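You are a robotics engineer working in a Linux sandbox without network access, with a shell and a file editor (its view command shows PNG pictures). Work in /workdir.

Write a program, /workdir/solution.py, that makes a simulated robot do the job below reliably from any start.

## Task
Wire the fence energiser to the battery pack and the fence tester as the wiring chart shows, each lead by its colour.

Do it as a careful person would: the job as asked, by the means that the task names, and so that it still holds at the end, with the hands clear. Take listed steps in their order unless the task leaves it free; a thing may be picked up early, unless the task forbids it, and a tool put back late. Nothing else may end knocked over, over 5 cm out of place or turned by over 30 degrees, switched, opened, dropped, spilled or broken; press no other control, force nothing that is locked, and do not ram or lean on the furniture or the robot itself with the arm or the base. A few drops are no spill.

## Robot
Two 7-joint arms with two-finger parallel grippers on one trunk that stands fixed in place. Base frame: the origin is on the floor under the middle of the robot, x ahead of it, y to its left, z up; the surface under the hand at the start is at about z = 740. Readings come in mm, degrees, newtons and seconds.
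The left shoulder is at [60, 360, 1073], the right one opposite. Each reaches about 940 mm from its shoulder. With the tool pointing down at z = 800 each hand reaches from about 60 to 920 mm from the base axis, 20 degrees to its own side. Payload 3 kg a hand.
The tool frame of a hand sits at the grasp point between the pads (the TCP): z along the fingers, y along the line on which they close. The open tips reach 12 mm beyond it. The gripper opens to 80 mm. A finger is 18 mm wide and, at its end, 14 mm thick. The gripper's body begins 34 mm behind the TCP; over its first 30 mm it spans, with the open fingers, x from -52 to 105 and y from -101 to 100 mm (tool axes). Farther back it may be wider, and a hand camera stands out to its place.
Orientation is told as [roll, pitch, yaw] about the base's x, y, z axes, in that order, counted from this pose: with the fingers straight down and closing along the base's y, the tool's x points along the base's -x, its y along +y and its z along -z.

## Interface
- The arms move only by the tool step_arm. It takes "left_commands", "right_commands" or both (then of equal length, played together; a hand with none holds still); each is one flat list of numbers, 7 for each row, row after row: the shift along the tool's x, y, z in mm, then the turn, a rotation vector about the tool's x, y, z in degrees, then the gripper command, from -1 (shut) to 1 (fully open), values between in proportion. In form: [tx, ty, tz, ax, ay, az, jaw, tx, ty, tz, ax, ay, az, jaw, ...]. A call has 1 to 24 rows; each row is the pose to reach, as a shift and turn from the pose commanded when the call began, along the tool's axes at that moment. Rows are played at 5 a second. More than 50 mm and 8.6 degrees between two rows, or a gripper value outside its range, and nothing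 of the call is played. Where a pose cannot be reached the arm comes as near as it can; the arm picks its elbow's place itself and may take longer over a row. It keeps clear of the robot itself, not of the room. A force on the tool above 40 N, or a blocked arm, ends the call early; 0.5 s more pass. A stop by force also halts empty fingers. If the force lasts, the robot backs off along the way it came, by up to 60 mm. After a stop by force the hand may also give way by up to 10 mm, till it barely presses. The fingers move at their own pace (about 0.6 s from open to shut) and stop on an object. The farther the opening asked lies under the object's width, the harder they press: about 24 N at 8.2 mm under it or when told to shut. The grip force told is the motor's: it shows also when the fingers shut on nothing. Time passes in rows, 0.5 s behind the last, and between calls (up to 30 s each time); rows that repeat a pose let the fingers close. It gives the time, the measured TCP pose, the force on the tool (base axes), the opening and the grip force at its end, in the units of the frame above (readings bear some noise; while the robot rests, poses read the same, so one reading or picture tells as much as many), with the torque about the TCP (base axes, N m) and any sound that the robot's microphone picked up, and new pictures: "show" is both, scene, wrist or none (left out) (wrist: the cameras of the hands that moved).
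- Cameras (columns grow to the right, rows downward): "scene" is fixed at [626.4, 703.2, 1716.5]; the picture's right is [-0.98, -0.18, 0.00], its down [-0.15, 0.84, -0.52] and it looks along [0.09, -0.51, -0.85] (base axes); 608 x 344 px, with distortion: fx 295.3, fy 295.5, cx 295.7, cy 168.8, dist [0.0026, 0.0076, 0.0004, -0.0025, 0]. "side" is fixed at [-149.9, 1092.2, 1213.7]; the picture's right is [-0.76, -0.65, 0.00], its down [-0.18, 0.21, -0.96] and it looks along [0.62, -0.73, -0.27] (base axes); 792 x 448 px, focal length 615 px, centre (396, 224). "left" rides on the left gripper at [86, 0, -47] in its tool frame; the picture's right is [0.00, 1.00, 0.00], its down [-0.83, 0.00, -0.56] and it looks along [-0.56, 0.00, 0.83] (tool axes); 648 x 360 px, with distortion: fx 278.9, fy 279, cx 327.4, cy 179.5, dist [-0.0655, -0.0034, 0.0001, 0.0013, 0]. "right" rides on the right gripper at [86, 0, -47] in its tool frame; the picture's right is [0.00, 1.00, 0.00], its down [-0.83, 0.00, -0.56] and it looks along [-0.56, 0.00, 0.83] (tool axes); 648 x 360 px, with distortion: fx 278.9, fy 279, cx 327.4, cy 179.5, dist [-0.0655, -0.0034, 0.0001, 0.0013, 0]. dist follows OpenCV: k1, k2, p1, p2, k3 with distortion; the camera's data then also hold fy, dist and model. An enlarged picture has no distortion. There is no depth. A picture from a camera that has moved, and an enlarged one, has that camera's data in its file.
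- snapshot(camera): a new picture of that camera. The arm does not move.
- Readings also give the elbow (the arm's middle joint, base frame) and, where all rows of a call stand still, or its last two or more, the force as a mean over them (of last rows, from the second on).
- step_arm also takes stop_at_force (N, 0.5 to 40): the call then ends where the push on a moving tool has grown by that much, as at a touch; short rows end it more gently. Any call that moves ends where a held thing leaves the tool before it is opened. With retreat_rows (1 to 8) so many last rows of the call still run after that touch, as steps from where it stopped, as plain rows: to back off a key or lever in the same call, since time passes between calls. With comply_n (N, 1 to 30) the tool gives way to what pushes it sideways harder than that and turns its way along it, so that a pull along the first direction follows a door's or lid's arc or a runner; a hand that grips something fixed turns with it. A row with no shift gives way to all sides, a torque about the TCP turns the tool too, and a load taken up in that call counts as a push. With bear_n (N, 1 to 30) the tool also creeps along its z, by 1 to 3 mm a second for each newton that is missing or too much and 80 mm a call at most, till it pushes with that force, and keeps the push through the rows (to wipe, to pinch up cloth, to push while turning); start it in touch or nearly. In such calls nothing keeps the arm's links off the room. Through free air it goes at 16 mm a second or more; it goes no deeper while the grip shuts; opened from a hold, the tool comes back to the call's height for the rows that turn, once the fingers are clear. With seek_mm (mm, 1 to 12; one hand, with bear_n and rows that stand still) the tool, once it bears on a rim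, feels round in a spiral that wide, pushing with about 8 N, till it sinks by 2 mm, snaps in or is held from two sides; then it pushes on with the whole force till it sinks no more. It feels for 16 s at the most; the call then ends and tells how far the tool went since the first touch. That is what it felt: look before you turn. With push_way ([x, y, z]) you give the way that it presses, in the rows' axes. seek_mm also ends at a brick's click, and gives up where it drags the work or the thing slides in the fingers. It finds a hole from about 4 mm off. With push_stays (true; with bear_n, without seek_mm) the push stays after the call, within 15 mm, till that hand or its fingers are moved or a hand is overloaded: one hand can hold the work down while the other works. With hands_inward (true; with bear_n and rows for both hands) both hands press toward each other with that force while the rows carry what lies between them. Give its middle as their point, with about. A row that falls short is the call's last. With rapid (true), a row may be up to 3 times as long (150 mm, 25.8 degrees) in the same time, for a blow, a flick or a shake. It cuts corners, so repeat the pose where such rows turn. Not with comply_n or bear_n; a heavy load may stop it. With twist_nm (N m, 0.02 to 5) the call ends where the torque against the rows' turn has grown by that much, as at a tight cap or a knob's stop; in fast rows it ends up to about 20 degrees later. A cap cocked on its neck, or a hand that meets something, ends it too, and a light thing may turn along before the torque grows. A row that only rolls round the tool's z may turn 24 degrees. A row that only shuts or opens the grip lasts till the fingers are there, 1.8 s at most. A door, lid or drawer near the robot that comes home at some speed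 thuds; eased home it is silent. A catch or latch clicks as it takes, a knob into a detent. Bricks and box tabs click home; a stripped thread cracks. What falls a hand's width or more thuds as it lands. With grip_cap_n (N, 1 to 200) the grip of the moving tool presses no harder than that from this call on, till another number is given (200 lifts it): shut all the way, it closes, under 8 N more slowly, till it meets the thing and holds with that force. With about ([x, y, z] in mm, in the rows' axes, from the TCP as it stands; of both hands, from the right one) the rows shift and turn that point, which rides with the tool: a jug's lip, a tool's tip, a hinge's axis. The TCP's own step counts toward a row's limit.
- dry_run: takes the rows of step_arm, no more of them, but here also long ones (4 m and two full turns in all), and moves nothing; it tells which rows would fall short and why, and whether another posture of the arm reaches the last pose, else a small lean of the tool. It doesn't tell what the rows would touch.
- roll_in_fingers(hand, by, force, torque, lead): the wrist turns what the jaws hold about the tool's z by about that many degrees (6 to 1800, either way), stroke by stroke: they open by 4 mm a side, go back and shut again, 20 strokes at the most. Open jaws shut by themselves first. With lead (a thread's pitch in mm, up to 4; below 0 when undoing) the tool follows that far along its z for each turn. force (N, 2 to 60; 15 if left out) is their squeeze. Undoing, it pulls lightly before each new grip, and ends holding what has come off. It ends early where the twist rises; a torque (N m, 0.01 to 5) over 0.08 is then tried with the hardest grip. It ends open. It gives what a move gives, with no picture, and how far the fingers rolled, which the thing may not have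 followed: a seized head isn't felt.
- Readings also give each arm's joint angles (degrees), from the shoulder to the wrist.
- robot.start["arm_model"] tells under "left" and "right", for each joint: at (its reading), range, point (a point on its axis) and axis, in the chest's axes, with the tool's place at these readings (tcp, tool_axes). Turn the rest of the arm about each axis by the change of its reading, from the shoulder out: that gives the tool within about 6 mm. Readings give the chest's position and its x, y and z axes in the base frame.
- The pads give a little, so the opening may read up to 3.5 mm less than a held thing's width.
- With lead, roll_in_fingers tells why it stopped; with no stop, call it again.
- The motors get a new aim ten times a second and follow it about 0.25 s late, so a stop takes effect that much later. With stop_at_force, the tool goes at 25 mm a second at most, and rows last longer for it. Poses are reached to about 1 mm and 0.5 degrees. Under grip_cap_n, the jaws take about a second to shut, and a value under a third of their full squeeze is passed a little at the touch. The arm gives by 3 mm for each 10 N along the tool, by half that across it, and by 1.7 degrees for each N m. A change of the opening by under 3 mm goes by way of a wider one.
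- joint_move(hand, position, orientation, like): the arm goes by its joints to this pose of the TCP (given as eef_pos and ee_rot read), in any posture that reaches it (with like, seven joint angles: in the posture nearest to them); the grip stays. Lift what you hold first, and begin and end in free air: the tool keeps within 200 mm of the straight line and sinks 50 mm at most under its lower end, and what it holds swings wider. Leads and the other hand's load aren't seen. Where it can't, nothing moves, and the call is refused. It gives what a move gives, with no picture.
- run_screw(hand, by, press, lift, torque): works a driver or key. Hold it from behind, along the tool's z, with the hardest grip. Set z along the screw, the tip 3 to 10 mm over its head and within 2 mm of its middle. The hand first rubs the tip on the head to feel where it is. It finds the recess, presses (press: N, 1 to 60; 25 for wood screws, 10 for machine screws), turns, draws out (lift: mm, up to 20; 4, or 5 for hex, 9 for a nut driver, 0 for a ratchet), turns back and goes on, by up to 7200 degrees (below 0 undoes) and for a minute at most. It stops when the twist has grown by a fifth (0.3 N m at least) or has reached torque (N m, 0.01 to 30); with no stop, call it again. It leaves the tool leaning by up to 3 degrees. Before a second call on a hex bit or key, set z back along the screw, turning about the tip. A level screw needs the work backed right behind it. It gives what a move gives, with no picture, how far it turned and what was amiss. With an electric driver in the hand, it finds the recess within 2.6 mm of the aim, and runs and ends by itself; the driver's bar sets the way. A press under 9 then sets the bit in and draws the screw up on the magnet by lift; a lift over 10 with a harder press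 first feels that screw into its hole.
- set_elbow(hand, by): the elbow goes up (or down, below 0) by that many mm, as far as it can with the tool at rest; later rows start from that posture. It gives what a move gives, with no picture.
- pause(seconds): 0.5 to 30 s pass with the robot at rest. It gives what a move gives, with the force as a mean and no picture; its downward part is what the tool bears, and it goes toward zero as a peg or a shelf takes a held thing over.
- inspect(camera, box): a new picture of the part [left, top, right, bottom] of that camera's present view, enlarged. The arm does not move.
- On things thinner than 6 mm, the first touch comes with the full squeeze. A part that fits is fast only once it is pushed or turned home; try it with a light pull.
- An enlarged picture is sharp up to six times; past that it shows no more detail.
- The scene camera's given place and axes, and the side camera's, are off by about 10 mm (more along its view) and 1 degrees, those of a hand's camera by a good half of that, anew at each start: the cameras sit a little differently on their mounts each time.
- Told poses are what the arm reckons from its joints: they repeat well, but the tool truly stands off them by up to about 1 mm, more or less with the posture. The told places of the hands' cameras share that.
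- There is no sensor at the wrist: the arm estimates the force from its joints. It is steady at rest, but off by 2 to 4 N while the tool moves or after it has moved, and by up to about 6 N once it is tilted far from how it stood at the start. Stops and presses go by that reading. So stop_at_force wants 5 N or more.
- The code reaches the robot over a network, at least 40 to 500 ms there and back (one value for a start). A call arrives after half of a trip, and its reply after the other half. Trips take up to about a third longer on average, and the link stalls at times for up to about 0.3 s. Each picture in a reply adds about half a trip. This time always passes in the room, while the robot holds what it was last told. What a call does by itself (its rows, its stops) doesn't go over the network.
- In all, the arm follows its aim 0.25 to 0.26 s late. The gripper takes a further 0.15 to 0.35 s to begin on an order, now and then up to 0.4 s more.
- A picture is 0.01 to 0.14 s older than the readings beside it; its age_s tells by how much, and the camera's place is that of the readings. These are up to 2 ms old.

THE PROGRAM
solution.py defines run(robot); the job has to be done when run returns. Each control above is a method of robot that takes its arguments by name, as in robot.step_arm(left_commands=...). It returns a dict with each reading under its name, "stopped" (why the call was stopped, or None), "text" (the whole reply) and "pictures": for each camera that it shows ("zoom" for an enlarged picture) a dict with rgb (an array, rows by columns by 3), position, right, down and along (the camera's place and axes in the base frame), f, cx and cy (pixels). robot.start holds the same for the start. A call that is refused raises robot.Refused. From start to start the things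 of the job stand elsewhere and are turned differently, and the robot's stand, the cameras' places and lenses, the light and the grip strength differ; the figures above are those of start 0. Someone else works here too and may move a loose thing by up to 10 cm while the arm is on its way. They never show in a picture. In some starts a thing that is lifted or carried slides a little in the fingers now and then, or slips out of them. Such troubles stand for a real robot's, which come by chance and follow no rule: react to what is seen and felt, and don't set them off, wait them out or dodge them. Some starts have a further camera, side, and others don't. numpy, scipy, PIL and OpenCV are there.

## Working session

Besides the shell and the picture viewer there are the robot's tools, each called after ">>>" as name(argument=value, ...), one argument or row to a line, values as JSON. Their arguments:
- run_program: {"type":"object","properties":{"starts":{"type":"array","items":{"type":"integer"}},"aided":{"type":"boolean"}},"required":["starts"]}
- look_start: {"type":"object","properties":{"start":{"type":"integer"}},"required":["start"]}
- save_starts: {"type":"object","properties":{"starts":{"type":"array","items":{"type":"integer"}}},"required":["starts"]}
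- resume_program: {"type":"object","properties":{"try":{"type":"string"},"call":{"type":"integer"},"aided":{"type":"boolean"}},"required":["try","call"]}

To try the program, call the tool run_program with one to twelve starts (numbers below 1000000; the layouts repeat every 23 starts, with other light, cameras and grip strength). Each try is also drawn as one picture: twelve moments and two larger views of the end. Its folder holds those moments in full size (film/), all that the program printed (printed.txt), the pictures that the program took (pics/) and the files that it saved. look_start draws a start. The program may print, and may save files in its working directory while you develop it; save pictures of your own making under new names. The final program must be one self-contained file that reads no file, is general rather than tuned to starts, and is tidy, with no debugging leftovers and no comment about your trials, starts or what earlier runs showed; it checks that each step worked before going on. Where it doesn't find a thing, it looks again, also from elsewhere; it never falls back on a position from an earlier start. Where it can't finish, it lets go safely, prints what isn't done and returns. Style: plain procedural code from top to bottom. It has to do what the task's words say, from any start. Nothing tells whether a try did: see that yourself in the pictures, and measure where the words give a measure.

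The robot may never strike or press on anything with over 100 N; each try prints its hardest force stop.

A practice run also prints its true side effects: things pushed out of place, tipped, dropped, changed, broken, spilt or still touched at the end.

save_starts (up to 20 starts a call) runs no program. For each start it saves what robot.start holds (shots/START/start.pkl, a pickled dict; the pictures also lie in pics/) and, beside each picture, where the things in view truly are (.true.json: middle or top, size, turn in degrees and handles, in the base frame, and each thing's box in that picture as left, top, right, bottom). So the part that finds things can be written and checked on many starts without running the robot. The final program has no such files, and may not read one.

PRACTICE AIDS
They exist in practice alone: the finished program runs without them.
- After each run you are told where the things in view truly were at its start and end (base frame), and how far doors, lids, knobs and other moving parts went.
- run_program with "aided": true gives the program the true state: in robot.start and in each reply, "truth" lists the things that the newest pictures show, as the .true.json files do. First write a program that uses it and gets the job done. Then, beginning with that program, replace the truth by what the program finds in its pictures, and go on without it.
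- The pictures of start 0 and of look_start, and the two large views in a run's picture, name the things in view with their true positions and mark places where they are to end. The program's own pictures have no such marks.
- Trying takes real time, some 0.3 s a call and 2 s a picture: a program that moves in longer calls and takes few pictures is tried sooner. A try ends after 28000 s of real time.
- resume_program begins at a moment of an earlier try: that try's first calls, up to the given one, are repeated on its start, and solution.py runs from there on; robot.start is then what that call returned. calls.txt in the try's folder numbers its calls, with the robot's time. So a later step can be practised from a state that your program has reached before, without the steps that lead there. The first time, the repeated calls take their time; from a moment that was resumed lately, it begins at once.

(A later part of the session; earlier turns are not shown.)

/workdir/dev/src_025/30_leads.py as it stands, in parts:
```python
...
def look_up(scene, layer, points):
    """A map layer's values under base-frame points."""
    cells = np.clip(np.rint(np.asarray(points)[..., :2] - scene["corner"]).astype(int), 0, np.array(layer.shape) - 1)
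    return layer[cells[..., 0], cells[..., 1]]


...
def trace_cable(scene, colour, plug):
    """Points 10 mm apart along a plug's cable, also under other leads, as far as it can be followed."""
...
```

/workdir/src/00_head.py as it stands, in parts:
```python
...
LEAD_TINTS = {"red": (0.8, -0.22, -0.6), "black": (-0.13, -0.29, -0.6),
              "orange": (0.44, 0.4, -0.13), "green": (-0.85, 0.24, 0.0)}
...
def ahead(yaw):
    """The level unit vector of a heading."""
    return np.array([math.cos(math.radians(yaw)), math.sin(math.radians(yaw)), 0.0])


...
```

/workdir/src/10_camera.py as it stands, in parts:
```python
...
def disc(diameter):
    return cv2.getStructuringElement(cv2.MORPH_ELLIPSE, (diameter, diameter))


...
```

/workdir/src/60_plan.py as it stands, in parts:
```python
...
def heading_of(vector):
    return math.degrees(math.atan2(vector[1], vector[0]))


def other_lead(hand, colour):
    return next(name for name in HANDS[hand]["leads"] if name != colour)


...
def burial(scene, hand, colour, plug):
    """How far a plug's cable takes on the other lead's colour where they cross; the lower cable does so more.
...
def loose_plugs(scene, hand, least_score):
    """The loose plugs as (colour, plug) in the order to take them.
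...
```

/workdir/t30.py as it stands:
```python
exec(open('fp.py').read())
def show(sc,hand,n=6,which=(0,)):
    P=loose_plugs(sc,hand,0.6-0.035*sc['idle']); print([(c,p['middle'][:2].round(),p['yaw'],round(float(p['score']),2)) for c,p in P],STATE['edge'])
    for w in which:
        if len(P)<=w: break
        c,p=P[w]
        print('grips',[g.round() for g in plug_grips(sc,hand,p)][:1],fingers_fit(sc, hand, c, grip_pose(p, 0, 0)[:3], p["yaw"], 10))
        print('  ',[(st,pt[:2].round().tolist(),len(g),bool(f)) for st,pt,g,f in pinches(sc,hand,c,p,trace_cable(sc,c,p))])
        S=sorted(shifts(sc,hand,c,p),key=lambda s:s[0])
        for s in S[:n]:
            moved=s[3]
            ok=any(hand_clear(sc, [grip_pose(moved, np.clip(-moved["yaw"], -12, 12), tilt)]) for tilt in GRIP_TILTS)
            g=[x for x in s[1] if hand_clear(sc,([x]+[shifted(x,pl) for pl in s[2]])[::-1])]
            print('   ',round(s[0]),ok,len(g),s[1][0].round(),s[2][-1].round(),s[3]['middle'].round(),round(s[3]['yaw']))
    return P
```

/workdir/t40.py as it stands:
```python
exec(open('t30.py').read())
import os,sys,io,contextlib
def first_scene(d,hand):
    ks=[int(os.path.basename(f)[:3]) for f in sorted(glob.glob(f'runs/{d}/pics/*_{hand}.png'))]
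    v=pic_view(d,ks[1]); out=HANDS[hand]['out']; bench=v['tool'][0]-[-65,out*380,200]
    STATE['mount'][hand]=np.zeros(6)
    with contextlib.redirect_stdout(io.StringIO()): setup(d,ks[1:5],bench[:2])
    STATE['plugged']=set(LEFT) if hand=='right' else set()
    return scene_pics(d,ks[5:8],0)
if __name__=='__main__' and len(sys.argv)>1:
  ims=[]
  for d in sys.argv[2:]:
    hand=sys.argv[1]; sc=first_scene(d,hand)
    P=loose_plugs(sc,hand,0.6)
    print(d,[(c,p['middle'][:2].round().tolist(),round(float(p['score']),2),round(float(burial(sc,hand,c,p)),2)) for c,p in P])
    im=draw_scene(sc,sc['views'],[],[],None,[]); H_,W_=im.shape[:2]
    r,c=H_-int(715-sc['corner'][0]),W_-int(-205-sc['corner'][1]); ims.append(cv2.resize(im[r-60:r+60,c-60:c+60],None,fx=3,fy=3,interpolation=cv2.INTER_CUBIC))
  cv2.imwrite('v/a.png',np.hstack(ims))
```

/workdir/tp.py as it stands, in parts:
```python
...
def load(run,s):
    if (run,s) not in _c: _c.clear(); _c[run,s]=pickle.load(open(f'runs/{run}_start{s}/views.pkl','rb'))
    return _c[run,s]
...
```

View /workdir/v/a.png

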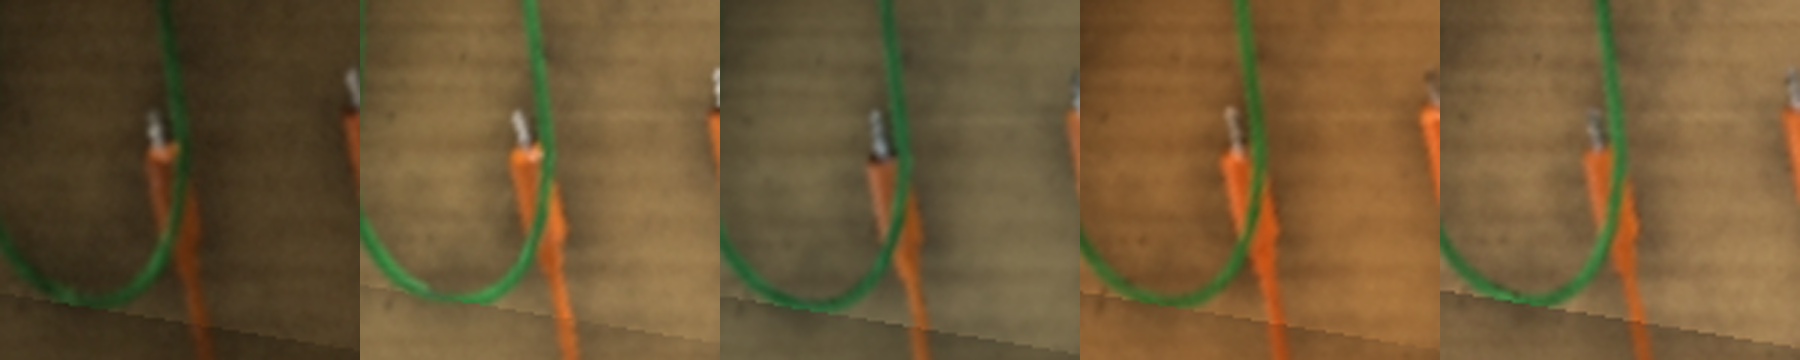

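```bash
cd /workdir && cat > t41.py <<'E'
import sys; hand=sys.argv[1]; sys.argv=sys.argv[:1]
exec(open('t40.py').read())
R=sorted([d[5:] for p in ('031','039','040','046','056') for d in glob.glob(f'runs/{p}_*')],key=lambda d:int(d.split('start')[1])%23)
for d in R:
    sc=first_scene(d,hand); P=loose_plugs(sc,hand,0.6)
    B={}
    for c,p in P: B.setdefault(c,[]).append(round(float(burial(sc,hand,c,p)),2)+0)
    if len(P)<4 or any(max(v)>0 for v in B.values()): print(int(d.split('start')[1])%23,d,B,flush=True)
E
(OMP_NUM_THREADS=1 python t41.py left > v/l.txt 2>&1 &  OMP_NUM_THREADS=1 python t41.py right > v/r.txt 2>&1; wait); cat v/l.txt v/r.txt
```

```text
4 031_start717 {'black': [0.09, 0.1], 'red': [0.78, 0.78]}
4 039_start1085 {'black': [0.19, 0.2], 'red': [0.83, 0.83]}
4 046_start46004 {'black': [0.09, 0.12], 'red': [0.7, 0.7]}
4 056_start115004 {'black': [0.13, 0.21], 'red': [0.79, 0.79]}
6 031_start719 {'black': [0.09, 0.09], 'red': [0.74, 0.74]}
6 040_start742 {'black': [0.09, 0.09], 'red': [0.86, 0.85]}
6 056_start115006 {'black': [0.11, 0.17], 'red': [0.86, 0.86]}
7 031_start720 {'black': [0.13, 0.14], 'red': [0.61, 0.61]}
7 040_start743 {'black': [0.17, 0.17], 'red': [0.56, 0.6]}
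7 046_start46007 {'black': [0.22, 0.25], 'red': [0.44, 0.44]}
7 056_start115007 {'red': [0.42, 0.42], 'black': [0.4, 0.48]}
9 031_start722 {'red': [0.0, 0.0], 'black': [0.64, 0.63]}
9 040_start745 {'red': [0.0, 0.0], 'black': [0.78, 0.78]}
9 046_start46009 {'red': [0.0, 0.0], 'black': [0.7, 0.67]}
9 056_start115009 {'red': [0.0, 0.0], 'black': [0.83, 0.85]}
10 031_start723 {'red': [0.0, 0.0], 'black': [0.91, 0.0]}
10 039_start1045 {'red': [0.07, 0.06], 'black': [0.0]}
10 046_start46010 {'red': [0.0, 0.0], 'black': [1.01, 0.0]}
10 056_start115010 {'red': [0.0, 0.0], 'black': [0.98, 0.0]}
12 039_start1001 {'black': [0.17, 0.17], 'red': [0.87, 0.88]}
12 046_start46012 {'black': [0.03, 0.03], 'red': [0.65, 0.65]}
14 039_start1026 {'black': [0.11, 0.11], 'red': [0.58, 0.58]}
14 040_start727 {'black': [0.18, 0.12], 'red': [0.72, 0.72]}
14 046_start46014 {'black': [0.16, 0.17], 'red': [0.61, 0.61]}
0 031_start713 {'green': [0.32, 0.32], 'orange': [0.58, 0.58]}
0 040_start736 {'green': [0.26, 0.26], 'orange': [0.75, 0.77]}
0 046_start46000 {'green': [0.45, 0.45], 'orange': [0.66, 0.61]}
0 056_start115000 {'green': [0.32, 0.32], 'orange': [0.59, 0.59]}
2 031_start715 {'green': [0.13, 0.13], 'orange': [0.83, 0.83]}
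2 039_start1106 {'green': [0.14, 0.17], 'orange': [0.71, 0.69]}
2 046_start46002 {'green': [0.2, 0.19], 'orange': [0.62, 0.64]}
2 056_start115002 {'green': [0.17, 0.28], 'orange': [0.75, 0.76]}
4 031_start717 {'green': [0.14, 0.16], 'orange': [0.67, 0.67]}
4 039_start1085 {'green': [0.15, 0.15], 'orange': [0.6, 0.64]}
4 046_start46004 {'green': [0.23, 0.22], 'orange': [0.55, 0.56]}
4 056_start115004 {'green': [0.23, 0.23], 'orange': [0.68, 0.7]}
5 031_start718 {'green': [0.35, 0.36], 'orange': [0.76, 0.8]}
5 039_start1063 {'green': [0.17, 0.12], 'orange': [0.7, 0.73]}
5 056_start115005 {'green': [0.17, 0.14], 'orange': [0.68, 0.7]}
8 031_start721 {'green': [0.38, 0.5], 'orange': [0.0]}
8 039_start1043 {'green': [0.44, 0.5], 'orange': [0.0]}
8 039_start1112 {'green': [0.38, 0.37], 'orange': [0.0]}
8 046_start46008 {'green': [0.38, 0.37], 'orange': [0.0]}
8 056_start115008 {'orange': [0.0], 'green': [0.62, 0.62]}
13 039_start1071 {'green': [0.16, 0.16], 'orange': [0.57, 0.59]}
16 040_start729 {'green': [0.34, 0.24], 'orange': [0.68, 0.68]}
17 040_start730 {'green': [0.28, 0.35], 'orange': [0.77, 0.77]}
17 046_start46017 {'green': [0.26, 0.3], 'orange': [0.75, 0.8]}
```

```bash
cd /workdir && cat > t42.py <<'E'
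import sys; hand=sys.argv[1]; sys.argv=sys.argv[:1]
exec(open('t40.py').read())
TOP={'left':{4:'black',6:'black',7:'black',12:'black',14:'black',9:'red',10:'red'},'right':{k:'green' for k in (0,2,4,5,8,13,16,17)}}[hand]
R=[d[5:] for p in ('017','019','020','021','022','023','024','025','030','031','039','040','046','056') for d in glob.glob(f'runs/{p}_*') if int(d.split('start')[1])%23 in TOP]
OUT=[]
for d in R:
    try: sc=first_scene(d,hand)
    except Exception as e: print(d,e); continue
    P=loose_plugs(sc,hand,0.6); L=[]
    for colour,plug in P:
        other = sc["leads"][other_lead(hand, colour)]
        cable = np.vstack([plug["middle"] + 12 * ahead(plug["yaw"]), trace_cable(sc, colour, plug)])
        points = np.linspace(cable[:-1], cable[1:], 10, endpoint=False, axis=1).reshape(-1, 3)
        crossed = look_up(sc, (cv2.dilate(other, disc(9)) > 0.4) & sc["on_table"], points)
        N=np.array([ahead(heading_of(link) + 90) for link in np.gradient(points, axis=0)])
        for side in (-6, 6): crossed &= maximum_filter1d(look_up(sc, other, points+side*N), 31) > 0.4
        own=np.array([np.sign(LEAD_TINTS[colour][0]) * look_up(sc, sc["red_light"], points+k*N) for k in range(-4,5)])
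        L.append((colour,crossed,own,plug['score']))
    k=int(d.split('start')[1])%23; OUT.append((d,k,TOP[k],L))
pickle.dump(OUT,open(f'dev/bur_{hand}.pkl','wb'))
E
(OMP_NUM_THREADS=1 python t42.py left > v/l.txt 2>&1 &  OMP_NUM_THREADS=1 python t42.py right > v/r.txt 2>&1; wait); cat v/l.txt v/r.txt
cat > t43.py <<'E'
import pickle,numpy as np
D=[(h,)+r for h in ('left','right') for r in pickle.load(open(f'dev/bur_{h}.pkl','rb'))]
print(len(D),'hidden:',[(d[4:],k,top,[c for c,*_ in L]) for h,d,k,top,L in D if len(L)<4 and sum(c==top for c,*_ in L)<2],'lower hidden',sum(len(L)<4 for *_,L in D))
for w in (0,1,2,3):
  for plugw in (0,w) if w else (0,):
    M={}
    for h,d,k,top,L in D:
        if len(L)<4: continue
        B={True:0,False:0}
        for c,cr,own,s in L:
            o=own[4-w:5+w].max(0); o[:10]=own[4-plugw:5+plugw].max(0)[:10]
            B[c==top]=max(B[c==top],np.max((np.median(o)-o)*cr))
        M.setdefault(h[0]+str(k),[]).append(B[False]-B[True])
    print(w,plugw,' '.join('%s:%.2f/%.2f'%(k,min(v),np.median(v)) for k,v in sorted(M.items())))
E
python t43.py
```

```text
125 hidden: [] lower hidden 10
0 0 l10:0.75/0.94 l12:0.46/0.52 l14:-0.01/0.44 l4:0.57/0.63 l6:0.52/0.70 l7:-0.05/0.20 l9:0.63/0.74 r0:0.09/0.32 r13:0.40/0.48 r16:0.34/0.40 r17:0.33/0.37 r2:0.45/0.52 r4:0.27/0.46 r5:0.44/0.54
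1 0 l10:0.77/0.95 l12:0.44/0.50 l14:0.03/0.46 l4:0.49/0.65 l6:0.47/0.65 l7:0.06/0.28 l9:0.60/0.65 r0:0.11/0.32 r13:0.36/0.47 r16:0.42/0.48 r17:0.33/0.42 r2:0.41/0.54 r4:0.26/0.48 r5:0.38/0.55
1 1 l10:0.68/0.81 l12:0.44/0.50 l14:0.03/0.46 l4:0.49/0.65 l6:0.47/0.65 l7:0.06/0.28 l9:0.60/0.65 r0:0.11/0.32 r13:0.36/0.47 r16:0.42/0.48 r17:0.33/0.42 r2:0.41/0.54 r4:0.26/0.48 r5:0.38/0.55
2 0 l10:0.77/0.95 l12:0.30/0.38 l14:0.05/0.46 l4:0.36/0.50 l6:0.32/0.43 l7:0.09/0.29 l9:0.50/0.65 r0:0.11/0.31 r13:0.36/0.47 r16:0.42/0.49 r17:0.32/0.37 r2:0.35/0.46 r4:0.26/0.42 r5:0.33/0.49
2 2 l10:0.51/0.66 l12:0.30/0.38 l14:0.05/0.46 l4:0.36/0.50 l6:0.32/0.43 l7:0.09/0.29 l9:0.50/0.65 r0:0.11/0.31 r13:0.36/0.47 r16:0.42/0.49 r17:0.32/0.37 r2:0.35/0.46 r4:0.26/0.42 r5:0.33/0.49
3 0 l10:0.76/0.95 l12:0.13/0.24 l14:0.05/0.46 l4:0.27/0.39 l6:0.24/0.34 l7:0.07/0.27 l9:0.50/0.65 r0:0.11/0.31 r13:0.36/0.47 r16:0.42/0.49 r17:0.25/0.30 r2:0.25/0.40 r4:0.24/0.34 r5:0.28/0.42
3 3 l10:0.43/0.58 l12:0.13/0.24 l14:0.05/0.46 l4:0.27/0.39 l6:0.24/0.34 l7:0.07/0.27 l9:0.50/0.65 r0:0.11/0.31 r13:0.36/0.47 r16:0.42/0.49 r17:0.25/0.30 r2:0.25/0.40 r4:0.24/0.34 r5:0.28/0.42
```

```bash
cd /workdir && cmp solution.py dev/final_055.py && echo same && wc -l solution.py src/*.py && cat src/60_plan.py
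```

```text
same
  1227 solution.py
    99 src/00_head.py
   153 src/10_camera.py
    72 src/20_units.py
   151 src/30_leads.py
   113 src/40_motion.py
   108 src/50_look.py
   238 src/60_plan.py
   290 src/70_act.py
  2451 total
# ---------------------------------------------------------------- choosing the next step

def wrapped(angle):
    return (angle + 180) % 360 - 180


def heading_of(vector):
    return math.degrees(math.atan2(vector[1], vector[0]))


def other_lead(hand, colour):
    return next(name for name in HANDS[hand]["leads"] if name != colour)


def empty_sockets(colour):
    return [socket for socket in WIRING[colour] if socket not in STATE["plugged"]]


def filled_mouths(colour):
    return [socket_pose(socket)[0] for socket in WIRING[colour] if socket in STATE["plugged"]]


def fingers_fit(scene, hand, colour, point, yaw, half_width, thickness=1):
    """Whether nothing of this thickness, other than the piece to be gripped, lies where the fingers come down."""
    own, other = (strip(scene, scene["leads"][name], point, yaw, (-10, 11), (-28, 28))
                  for name in (colour, other_lead(hand, colour)))
    own[:, 28 - half_width:29 + half_width] = 0
    return cv2.morphologyEx(np.uint8(np.maximum(own, other) > 0.6), cv2.MORPH_OPEN, disc(thickness)).sum() < 20


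def misses_at(grip):
    return sum(np.linalg.norm(grip[:2] - missed[:2]) < 12 for missed in STATE["missed"])


def grip_pose(plug, skew, tilt):
    position = plug["middle"] * [1, 1, 0] - GRIP_BACK * ahead(plug["yaw"]) + (PLUG_Z + GRIP_RISE) * UP
    return pose_at(position, plug["yaw"] + skew, tilt)


def way_to_lane(grip):
    """The poses that take a gripped plug up, back to where the hand has room to turn, and round to face the units."""
    lifted = at_height(grip, CARRY_Z)
    room = LANE_GAP + min(0.7 * abs(grip[3]), 50)
    drawn = shifted(lifted, [min(front_line() - room - grip[0], 0), 0, 0])
    return [lifted, drawn, pose_at(drawn[:3], 0, LANE_TILT)]


def plug_grips(scene, hand, plug):
    """The poses in which the hand fits round a plug and can carry it off; skewed fingers turn the plug as they shut."""
    out = HANDS[hand]["out"]
    for skew, tilt in itertools.product(GRIP_SKEWS, GRIP_TILTS):
        grip = grip_pose(plug, out * skew, tilt)
        if -30 < out * grip[3] < 115 and grip[0] > STATE["edge"] - 5 and hand_clear(scene, [grip, *way_to_lane(grip)]):
            yield grip


def would_wedge(hand, colour, plug):
    """Whether carrying this plug from beside the units would trail its lead's other end against a plug already in."""
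    outer, inner = HANDS[hand]["leads"]
    beside = plug["middle"][0] > STATE["units"][HANDS[hand]["unit"]]["middle"][0] + 30
    return beside and colour == inner and not filled_mouths(inner) and not empty_sockets(outer)


def plan_pick(robot, scene, hand, colour, plug):
    """A pose in which to take a plug as it lies, or None. An awkward one is taken only when little else is left."""
    free = fingers_fit(scene, hand, colour, grip_pose(plug, 0, 0)[:3], plug["yaw"], 10)
    if scene["idle"] > 1 or (free and not would_wedge(hand, colour, plug)):
        for grip in plug_grips(scene, hand, plug):
            if misses_at(grip) < 2 and in_reach(robot, hand, route(hand, grip) + way_to_lane(grip)):
                return grip
    return None


def pinch_poses(scene, hand, point, tangent, lift, skews):
    """The poses in which the hand fits round a lead at a point, its fingertips this far above the table."""
    out = HANDS[hand]["out"]
    yaw = out * ((out * tangent + 35) % 180 - 35)
    for skew, tilt in itertools.product(skews, PINCH_TILTS):
        height = TABLE_Z + lift + 12 * math.cos(math.radians(tilt)) + 9 * abs(math.sin(math.radians(tilt)))
        grip = pose_at(point * [1, 1, 0] + height * UP, yaw + skew, tilt)
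        if hand_clear(scene, [grip, at_height(grip, CARRY_Z)]):
            yield grip


def drags(pinched, points, axle):
    """Paths along which to move a pinched piece of lead, each with where its points then lie and how far it has turned.

    The piece is stiff, so it follows the hand as a trailer does, with its axle at the given point.
    """
    first_bar = (axle - pinched) * [1, 1, 0]
    for x, left in itertools.product(STATE["edge"] + np.arange(-70, 200, 18), range(-180, 181, 20)):
        back = min(max(x, front_line() - 115) - pinched[0], 0)
        path = np.array([[0, 0, 0], [back, 0, 0], [x - pinched[0], left, 0]])
        rear, pushed = first_bar, 0
        for place in way_points(path[0], path[1:], 20):
            bar = rear - place
            slack = np.linalg.norm(first_bar) - np.linalg.norm(bar)
            rear, pushed = rear + bar * slack / np.linalg.norm(bar), pushed + max(slack, 0)
        turn = wrapped(heading_of(bar) - heading_of(first_bar))
        if pushed < 50:
            yield path, pinched + path[-1] + (points - pinched) @ [ahead(turn), ahead(turn + 90), UP], turn


def cable_allows(colour, start, end, spare):
    """Whether the hand can go from one place to another with this much cable between it and a plugged-in end."""
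    for mouth in filled_mouths(colour):
        reach = max(0.85 * spare, np.linalg.norm(start - mouth))
        if end[0] < STATE["edge"] - 10 or np.linalg.norm(end - mouth) > reach:
            return False
    return True


def stays_on_table(colour, plug, moved, shift):
    """Whether a plug stays well on the table; on a wholly loose lead, even if it does not swing round as reckoned."""
    unswung = plug["middle"][0] + shift[0]
    return moved["middle"][0] > STATE["edge"] + 70 and (bool(filled_mouths(colour)) or unswung > STATE["edge"] + 60)


def crosses_wiring(pinched, path):
    """Whether fingers that follow this path just above the table would sweep a cable that hangs from a socket."""
    places = pinched + np.array(way_points(path[0], path[1:], 15))
    for mouth, yaw in map(socket_pose, STATE["plugged"]):
        if np.any(((mouth - places) @ ahead(yaw) < 160) & (np.abs((mouth - places) @ ahead(yaw + 90)) < 25)):
            return True
    return False


def place_cost(scene, hand, staying, plug):
    """How poor a place this is to pick a plug up from."""
    out, unit = HANDS[hand]["out"], STATE["units"][HANDS[hand]["unit"]]
    around = strip(scene, staying, plug["middle"], plug["yaw"], (-50, 40), (-45, 45)) > 0.6
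    clutter = min(40, around.sum()) + min(80, around[25:-25, 13:-13].sum())
    off_lane = abs(plug["middle"][0] - (unit["middle"][0] - 55))
    outward = out * (plug["middle"] - unit["middle"])[1]
    before_sockets, far_out = max(0, 75 - outward), max(0, outward - 300)
    return clutter + off_lane + 0.3 * before_sockets + far_out + max(-out * plug["yaw"], 0.4 * out * plug["yaw"])


def pinches(scene, hand, colour, plug, cable):
    """The places to pinch a plug or its cable, as (cm from the plug, point, grips, whether the fingers fit)."""
    for step in [0, *range(1, min(len(cable) - 1, 26), 2)]:
        if step == 0:
            point, tangent, lift, skews = plug["middle"], plug["yaw"], 4.0, PINCH_SKEWS + (45, -45)
            fits = fingers_fit(scene, hand, colour, point, tangent, 9, 9)
        else:
            point, tangent, lift, skews = cable[step], heading_of(cable[step + 1] - cable[step - 1]), 0.3, PINCH_SKEWS
            fits = fingers_fit(scene, hand, colour, point, tangent, 7)
        if point[0] > STATE["edge"] + 5 and not misses_at(point):
            yield step, point, list(pinch_poses(scene, hand, point, tangent, lift, skews)), fits


def shifts(scene, hand, colour, plug):
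    """The ways to move a plug by pinching its lead, as (cost, grips, path, the plug as it would lie)."""
    cable = trace_cable(scene, colour, plug)
    line = np.vstack([plug["middle"] + np.outer([25, 12, 0, -13], ahead(plug["yaw"])), cable])
    other = scene["leads"][other_lead(hand, colour)]
    near_other = cv2.dilate(other, disc(25)) > 0.6
    best_step = 8 if filled_mouths(colour) else CABLE_LENGTH // 20
    leeway = min(end["middle"][0] for end in [plug, *find_plugs(scene, colour, PLUG_SCORE)[:2]]) - STATE["edge"] - 70
    for step, pinched, grips, fits in pinches(scene, hand, colour, plug, cable):
        both_ends = step > 12 and not filled_mouths(colour)
        moving = line if both_ends else line[:max(step + 8, 18)]
        own = cv2.polylines(scene["leads"][colour].copy(), [cells_of(scene, moving)], False, 0, 20)
        near_own, staying = cv2.dilate(own, disc(25)) > 0.6, np.maximum(own, other)
        awkward = (40 + 3 * step if step <= 3 else 5 * abs(step - best_step)) + (0 if fits else 300)
        for path, points, turn in drags(pinched, moving, moving[-1] if step <= 3 else plug["middle"]):
            moved = {"middle": points[2], "yaw": wrapped(plug["yaw"] + turn)}
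            distance = np.linalg.norm(moved["middle"] - plug["middle"])
            slack = cable_allows(colour, pinched, pinched + path[-1], CABLE_LENGTH - 10 * step)
            if grips and slack and distance > 20 and stays_on_table(colour, plug, moved, path[-1]):
                looped, crossing = look_up(scene, near_own, points[:13]).any(), crosses_wiring(pinched, path)
                tangle = 150 * looped + 50 * crossing + 3 * look_up(scene, near_other, points).sum()
                over_gap = 2 * max(0, np.max(HANDS[hand]["out"] * points[:, 1]) + 35 - scene["side"])
                risk = tangle + over_gap + both_ends * max(0, -path[-1][0] - leeway)
                cost = place_cost(scene, hand, staying, moved) + 0.2 * distance + awkward + risk
                yield cost, grips, path + (HIGH_LIFT if crossing else LOW_LIFT) * UP, moved


def plan_shift(robot, scene, hand, colour, plug):
    """The poses that pinch a lead and move it, so that its plug comes to lie where it can be picked up; or None."""
    refused = set()
    for cost, grips, path, moved in sorted(shifts(scene, hand, colour, plug), key=lambda shift: shift[0]):
        if cost > SHIFT_COSTS[scene["idle"]] or len(refused) > 40:
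            break
        if not any(hand_clear(scene, [grip_pose(moved, np.clip(-moved["yaw"], -12, 12), tilt)]) for tilt in GRIP_TILTS):
            continue
        for grip in grips:
            poses = [grip] + [shifted(grip, place) for place in path]
            if tuple(grip) not in refused and hand_clear(scene, poses[::-1]):
                if in_reach(robot, hand, route(hand, grip) + poses[1:]):
                    print('predicted', round(cost), moved, file=LOG); STATE['predicted'] = moved  # DEBUG
                    return poses
                refused.add(tuple(grip))
    return None


def burial(scene, hand, colour, plug):
    """How far a plug's cable takes on the other lead's colour where they cross; the lower cable does so more.

    Of each hand's two leads, one is bright in red light and the other dark.
    """
    other = scene["leads"][other_lead(hand, colour)]
    cable = np.vstack([plug["middle"] + 12 * ahead(plug["yaw"]), trace_cable(scene, colour, plug)])
    points = np.linspace(cable[:-1], cable[1:], 10, endpoint=False, axis=1).reshape(-1, 3)
    crossed = look_up(scene, (cv2.dilate(other, disc(9)) > 0.4) & scene["on_table"], points)
    for side in (-90, 90):
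        beside = points + [6 * ahead(heading_of(link) + side) for link in np.gradient(points, axis=0)]
        crossed &= maximum_filter1d(look_up(scene, other, beside), 31) > 0.4
    own_colour = np.sign(LEAD_TINTS[colour][0]) * look_up(scene, scene["red_light"], points)
    return np.max((np.median(own_colour) - own_colour) * crossed)


def outwardness(scene, hand, colour, plug):
    """Low for a lead's inner plug: the one next to the units, or the one that would be but for a loop in the cable."""
    headings = [heading_of(link) for link in np.diff(trace_cable(scene, colour, plug)[:26], axis=0)]
    return HANDS[hand]["out"] * (plug["middle"][1] + 0.5 * wrapped(np.diff(headings)).sum())


def loose_plugs(scene, hand, least_score):
    """The loose plugs as (colour, plug) in the order to take them.

    A lead that is half done comes first, then the one last handled, then one that lies on top, then the nearer one.
    """
    leads = []
    for colour in HANDS[hand]["leads"]:
        mouths = filled_mouths(colour)
        plugs = [plug for plug in find_plugs(scene, colour, least_score)
                 if all(np.linalg.norm(plug["middle"] - mouth) > 75 for mouth in mouths)]
        plugs = sorted(plugs[:len(empty_sockets(colour))], key=lambda plug: outwardness(scene, hand, colour, plug))
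        if plugs:
            middle = np.vstack([trace_cable(scene, colour, plug) for plug in plugs]).mean(0)
            hidden = len(empty_sockets(colour)) - len(plugs)
            buried = max(burial(scene, hand, colour, plug) for plug in plugs) or HIDDEN_BURIAL * hidden
            rank = (not mouths, colour != STATE["last_lead"], buried, middle @ [0.5, HANDS[hand]["out"], 0])
            leads.append((rank, colour, plugs))
    return [(colour, plug) for _, colour, plugs in sorted(leads, key=lambda lead: lead[0]) for plug in plugs]
```

```bash
cd /workdir && cat src/00_head.py && cat ed.py && ls runs | tail -15
```

```text
"""Wires the fence energiser to the battery pack and the fence tester.

Each hand works on the two leads of its own side, guided by its own camera. All
lengths are in mm, all angles in degrees, all places in the robot's base frame.
"""
import itertools
import math

import cv2
import numpy as np
from scipy.ndimage import maximum_filter1d
from scipy.optimize import least_squares
from scipy.spatial.transform import Rotation

# The wiring chart: for each lead, its socket on the energiser and its socket on the other unit.
WIRING = {
    "red": (("energiser", "PLUS"), ("battery", "PLUS")),
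    "black": (("energiser", "MINUS"), ("battery", "MINUS")),
    "orange": (("energiser", "FENCE"), ("tester", "FENCE")),
    "green": (("energiser", "EARTH"), ("tester", "EARTH")),
}
# Tints are (log red/green, log green/blue, log green), each against the bare table.
UNITS = {
    "battery": {"width": 120, "panel": 110, "height": 110, "tint": (-0.16, -0.33, -0.55),
                "sockets": {"PLUS": 26, "MINUS": -26}},
    "energiser": {"width": 210, "panel": 196, "height": 120, "tint": (-0.7, 0.14, -0.5),
                  "sockets": {"PLUS": 75, "MINUS": 26, "EARTH": -26, "FENCE": -75}},
    "tester": {"width": 120, "panel": 110, "height": 110, "tint": (0.1, 1.3, -0.2),
               "sockets": {"FENCE": 26, "EARTH": -26}},
}
BATTEN_DEPTHS, BATTEN_HEIGHT = (100, 165), 45  # depths are counted back from a unit's face
HANDLE_DEPTHS, HANDLE_HEIGHT = (35, 65), 145
LEAD_TINTS = {"red": (0.8, -0.22, -0.6), "black": (-0.13, -0.29, -0.6),
              "orange": (0.44, 0.4, -0.13), "green": (-0.85, 0.24, 0.0)}
PANEL_TINT = (-0.07, -0.16, -1.2)
LETTERING_TINT = (-0.1, -0.2, -0.65)
RING_TINT = (-0.15, -0.25, 0.15)
WOOD_TINT = (0.18, 0.4, 4.7)
TINT_WEIGHTS = np.float32([1, 1, 0.5])

# Of each hand's two leads, the one with the inner socket on the energiser is named last.
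HANDS = {
    "left": {"out": 1, "unit": "battery", "leads": ("red", "black")},
    "right": {"out": -1, "unit": "tester", "leads": ("orange", "green")},
}
TABLE_Z = 740.0
SOCKET_Z = TABLE_Z + 40
PLUG_Z = TABLE_Z + 6.5
CARRY_Z = TABLE_Z + 76
TRAVEL_Z = TABLE_Z + 180
LANE_GAP = 65  # plugs are carried this far in front of the units
LANE_TILT = 30
CABLE_LENGTH = 380
# After each look that leads to nothing the hand looks from elsewhere, goes nearer to obstacles and takes poorer moves.
LOOK_SHIFTS = [(0, 0), (-20, -90), (-40, 70), (0, -180)]
MARGINS = [8, 5, 3, 3]
SHIFT_COSTS = [220, 260, 320, 600]
MOST_LOOKS = 22
MAP_SHAPE = (600, 800)
PLUG_SCORE = 0.6
UNIT_SCORE = 0.55
PIN_SCORE = 0.55
HIDDEN_BURIAL = 0.6  # a plug that is not seen probably lies under the other lead
RING_MARGIN = 4.3  # so much of a socket's ring shows round a plug that is home
SEATED_GAP = 2.1

GRIP_BACK = 7  # from the barrel's middle back to the TCP
GRIP_RISE = 9.4  # from the plug's axis up to the TCP
HOME_GAP = 15 + GRIP_BACK  # from the TCP to the face when the plug is home
PIN_IN = 10.5  # a plug less short of home than this has its pin in the hole
PIN_DIP = 2.5  # so has one that got this much deeper than the face was felt to be
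JAW_WIDE, JAW_AJAR, JAW_PINCH = 80, 24, 1
BARREL_WIDTHS, LEAD_WIDTHS = (9.5, 14), (JAW_PINCH + 0.6, 36)
PINCH_SKEWS, PINCH_TILTS = (0, 15, -15, 30, -30), (0, -15, 15, 30, 43)
LOW_LIFT, HIGH_LIFT = 16, 58  # a pinched lead is raised so far, to pass over what lies or over what hangs
GRIP_SKEWS, GRIP_TILTS = (0, -12, 12, -24, 24, -34), (35, 43)
PROBE_PITCH, PROBE_COUNT, FACE_PROBES = 1.8, 24, 9
FAST, STEADY, SLOW = 45, 22, 12  # mm a row
ELBOW_OUT = [-50, 30, 50, 120, -70, 45, -100]
# The hand as blocks in the tool's axes: the body, its rear block, the camera and the wrist.
HAND_BLOCKS = [((-22, 22), (-101, 101), (-100, -34)), ((-52, -22), (-16, 16), (-81, -45)),
               ((75, 108), (-13, 13), (-85, -50)), ((-45, 45), (-93, 93), (-130, -100)),
               ((-50, 50), (-50, 50), (-220, -130))]

UP = np.array([0.0, 0.0, 1.0])
FLIP = np.diag([1.0, -1.0, -1.0])
TOOL_DOWN = np.diag([-1.0, 1.0, -1.0])
STATE = {"mount": {"left": np.zeros(6), "right": np.zeros(6)}, "units": {}}


def ahead(yaw):
    """The level unit vector of a heading."""
    return np.array([math.cos(math.radians(yaw)), math.sin(math.radians(yaw)), 0.0])


def told_pose(reading, hand):
    turn = Rotation.from_euler("xyz", reading[hand + "_ee_rot"], degrees=True).as_matrix()
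    return np.array(reading[hand + "_eef_pos"], float), turn @ TOOL_DOWN

import re
def sub(f,a,b):
    s=open(f).read(); assert a in s,(f,a); open(f,'w').write(s.replace(a,b))
def func(f,name,new):
    s=open(f).read(); m=re.search(r'^def %s\(.*?(?=^def |\Z)'%name,s,re.S|re.M); assert m,name
    open(f,'w').write(s[:m.start()]+(new.strip('\n')+'\n\n\n' if new else '')+s[m.end():])
H,C,U,L,M,K,P,A=['src/'+n+'.py' for n in '00_head 10_camera 20_units 30_leads 40_motion 50_look 60_plan 70_act'.split()]
053_start46009
054_start1045
055_start46009
056_start115000
056_start115001
056_start115002
056_start115003
056_start115004
056_start115005
056_start115006
056_start115007
056_start115008
056_start115009
056_start115010
056_start115011
```

```bash
cd /workdir && cat t43.py; echo ------; cat t41.py; echo ------; cat t40.py
```

```text
import pickle,numpy as np
D=[(h,)+r for h in ('left','right') for r in pickle.load(open(f'dev/bur_{h}.pkl','rb'))]
print(len(D),'hidden:',[(d[4:],k,top,[c for c,*_ in L]) for h,d,k,top,L in D if len(L)<4 and sum(c==top for c,*_ in L)<2],'lower hidden',sum(len(L)<4 for *_,L in D))
for w in (0,1,2,3):
  for plugw in (0,w) if w else (0,):
    M={}
    for h,d,k,top,L in D:
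        if len(L)<4: continue
        B={True:0,False:0}
        for c,cr,own,s in L:
            o=own[4-w:5+w].max(0); o[:10]=own[4-plugw:5+plugw].max(0)[:10]
            B[c==top]=max(B[c==top],np.max((np.median(o)-o)*cr))
        M.setdefault(h[0]+str(k),[]).append(B[False]-B[True])
    print(w,plugw,' '.join('%s:%.2f/%.2f'%(k,min(v),np.median(v)) for k,v in sorted(M.items())))
------
import sys; hand=sys.argv[1]; sys.argv=sys.argv[:1]
exec(open('t40.py').read())
R=sorted([d[5:] for p in ('031','039','040','046','056') for d in glob.glob(f'runs/{p}_*')],key=lambda d:int(d.split('start')[1])%23)
for d in R:
    sc=first_scene(d,hand); P=loose_plugs(sc,hand,0.6)
    B={}
    for c,p in P: B.setdefault(c,[]).append(round(float(burial(sc,hand,c,p)),2)+0)
    if len(P)<4 or any(max(v)>0 for v in B.values()): print(int(d.split('start')[1])%23,d,B,flush=True)
------
exec(open('t30.py').read())
import os,sys,io,contextlib
def first_scene(d,hand):
    ks=[int(os.path.basename(f)[:3]) for f in sorted(glob.glob(f'runs/{d}/pics/*_{hand}.png'))]
    v=pic_view(d,ks[1]); out=HANDS[hand]['out']; bench=v['tool'][0]-[-65,out*380,200]
    STATE['mount'][hand]=np.zeros(6)
    with contextlib.redirect_stdout(io.StringIO()): setup(d,ks[1:5],bench[:2])
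    STATE['plugged']=set(LEFT) if hand=='right' else set()
    return scene_pics(d,ks[5:8],0)
if __name__=='__main__' and len(sys.argv)>1:
  ims=[]
  for d in sys.argv[2:]:
    hand=sys.argv[1]; sc=first_scene(d,hand)
    P=loose_plugs(sc,hand,0.6)
    print(d,[(c,p['middle'][:2].round().tolist(),round(float(p['score']),2),round(float(burial(sc,hand,c,p)),2)) for c,p in P])
    im=draw_scene(sc,sc['views'],[],[],None,[]); H_,W_=im.shape[:2]
    r,c=H_-int(715-sc['corner'][0]),W_-int(-205-sc['corner'][1]); ims.append(cv2.resize(im[r-60:r+60,c-60:c+60],None,fx=3,fy=3,interpolation=cv2.INTER_CUBIC))
  cv2.imwrite('v/a.png',np.hstack(ims))
```

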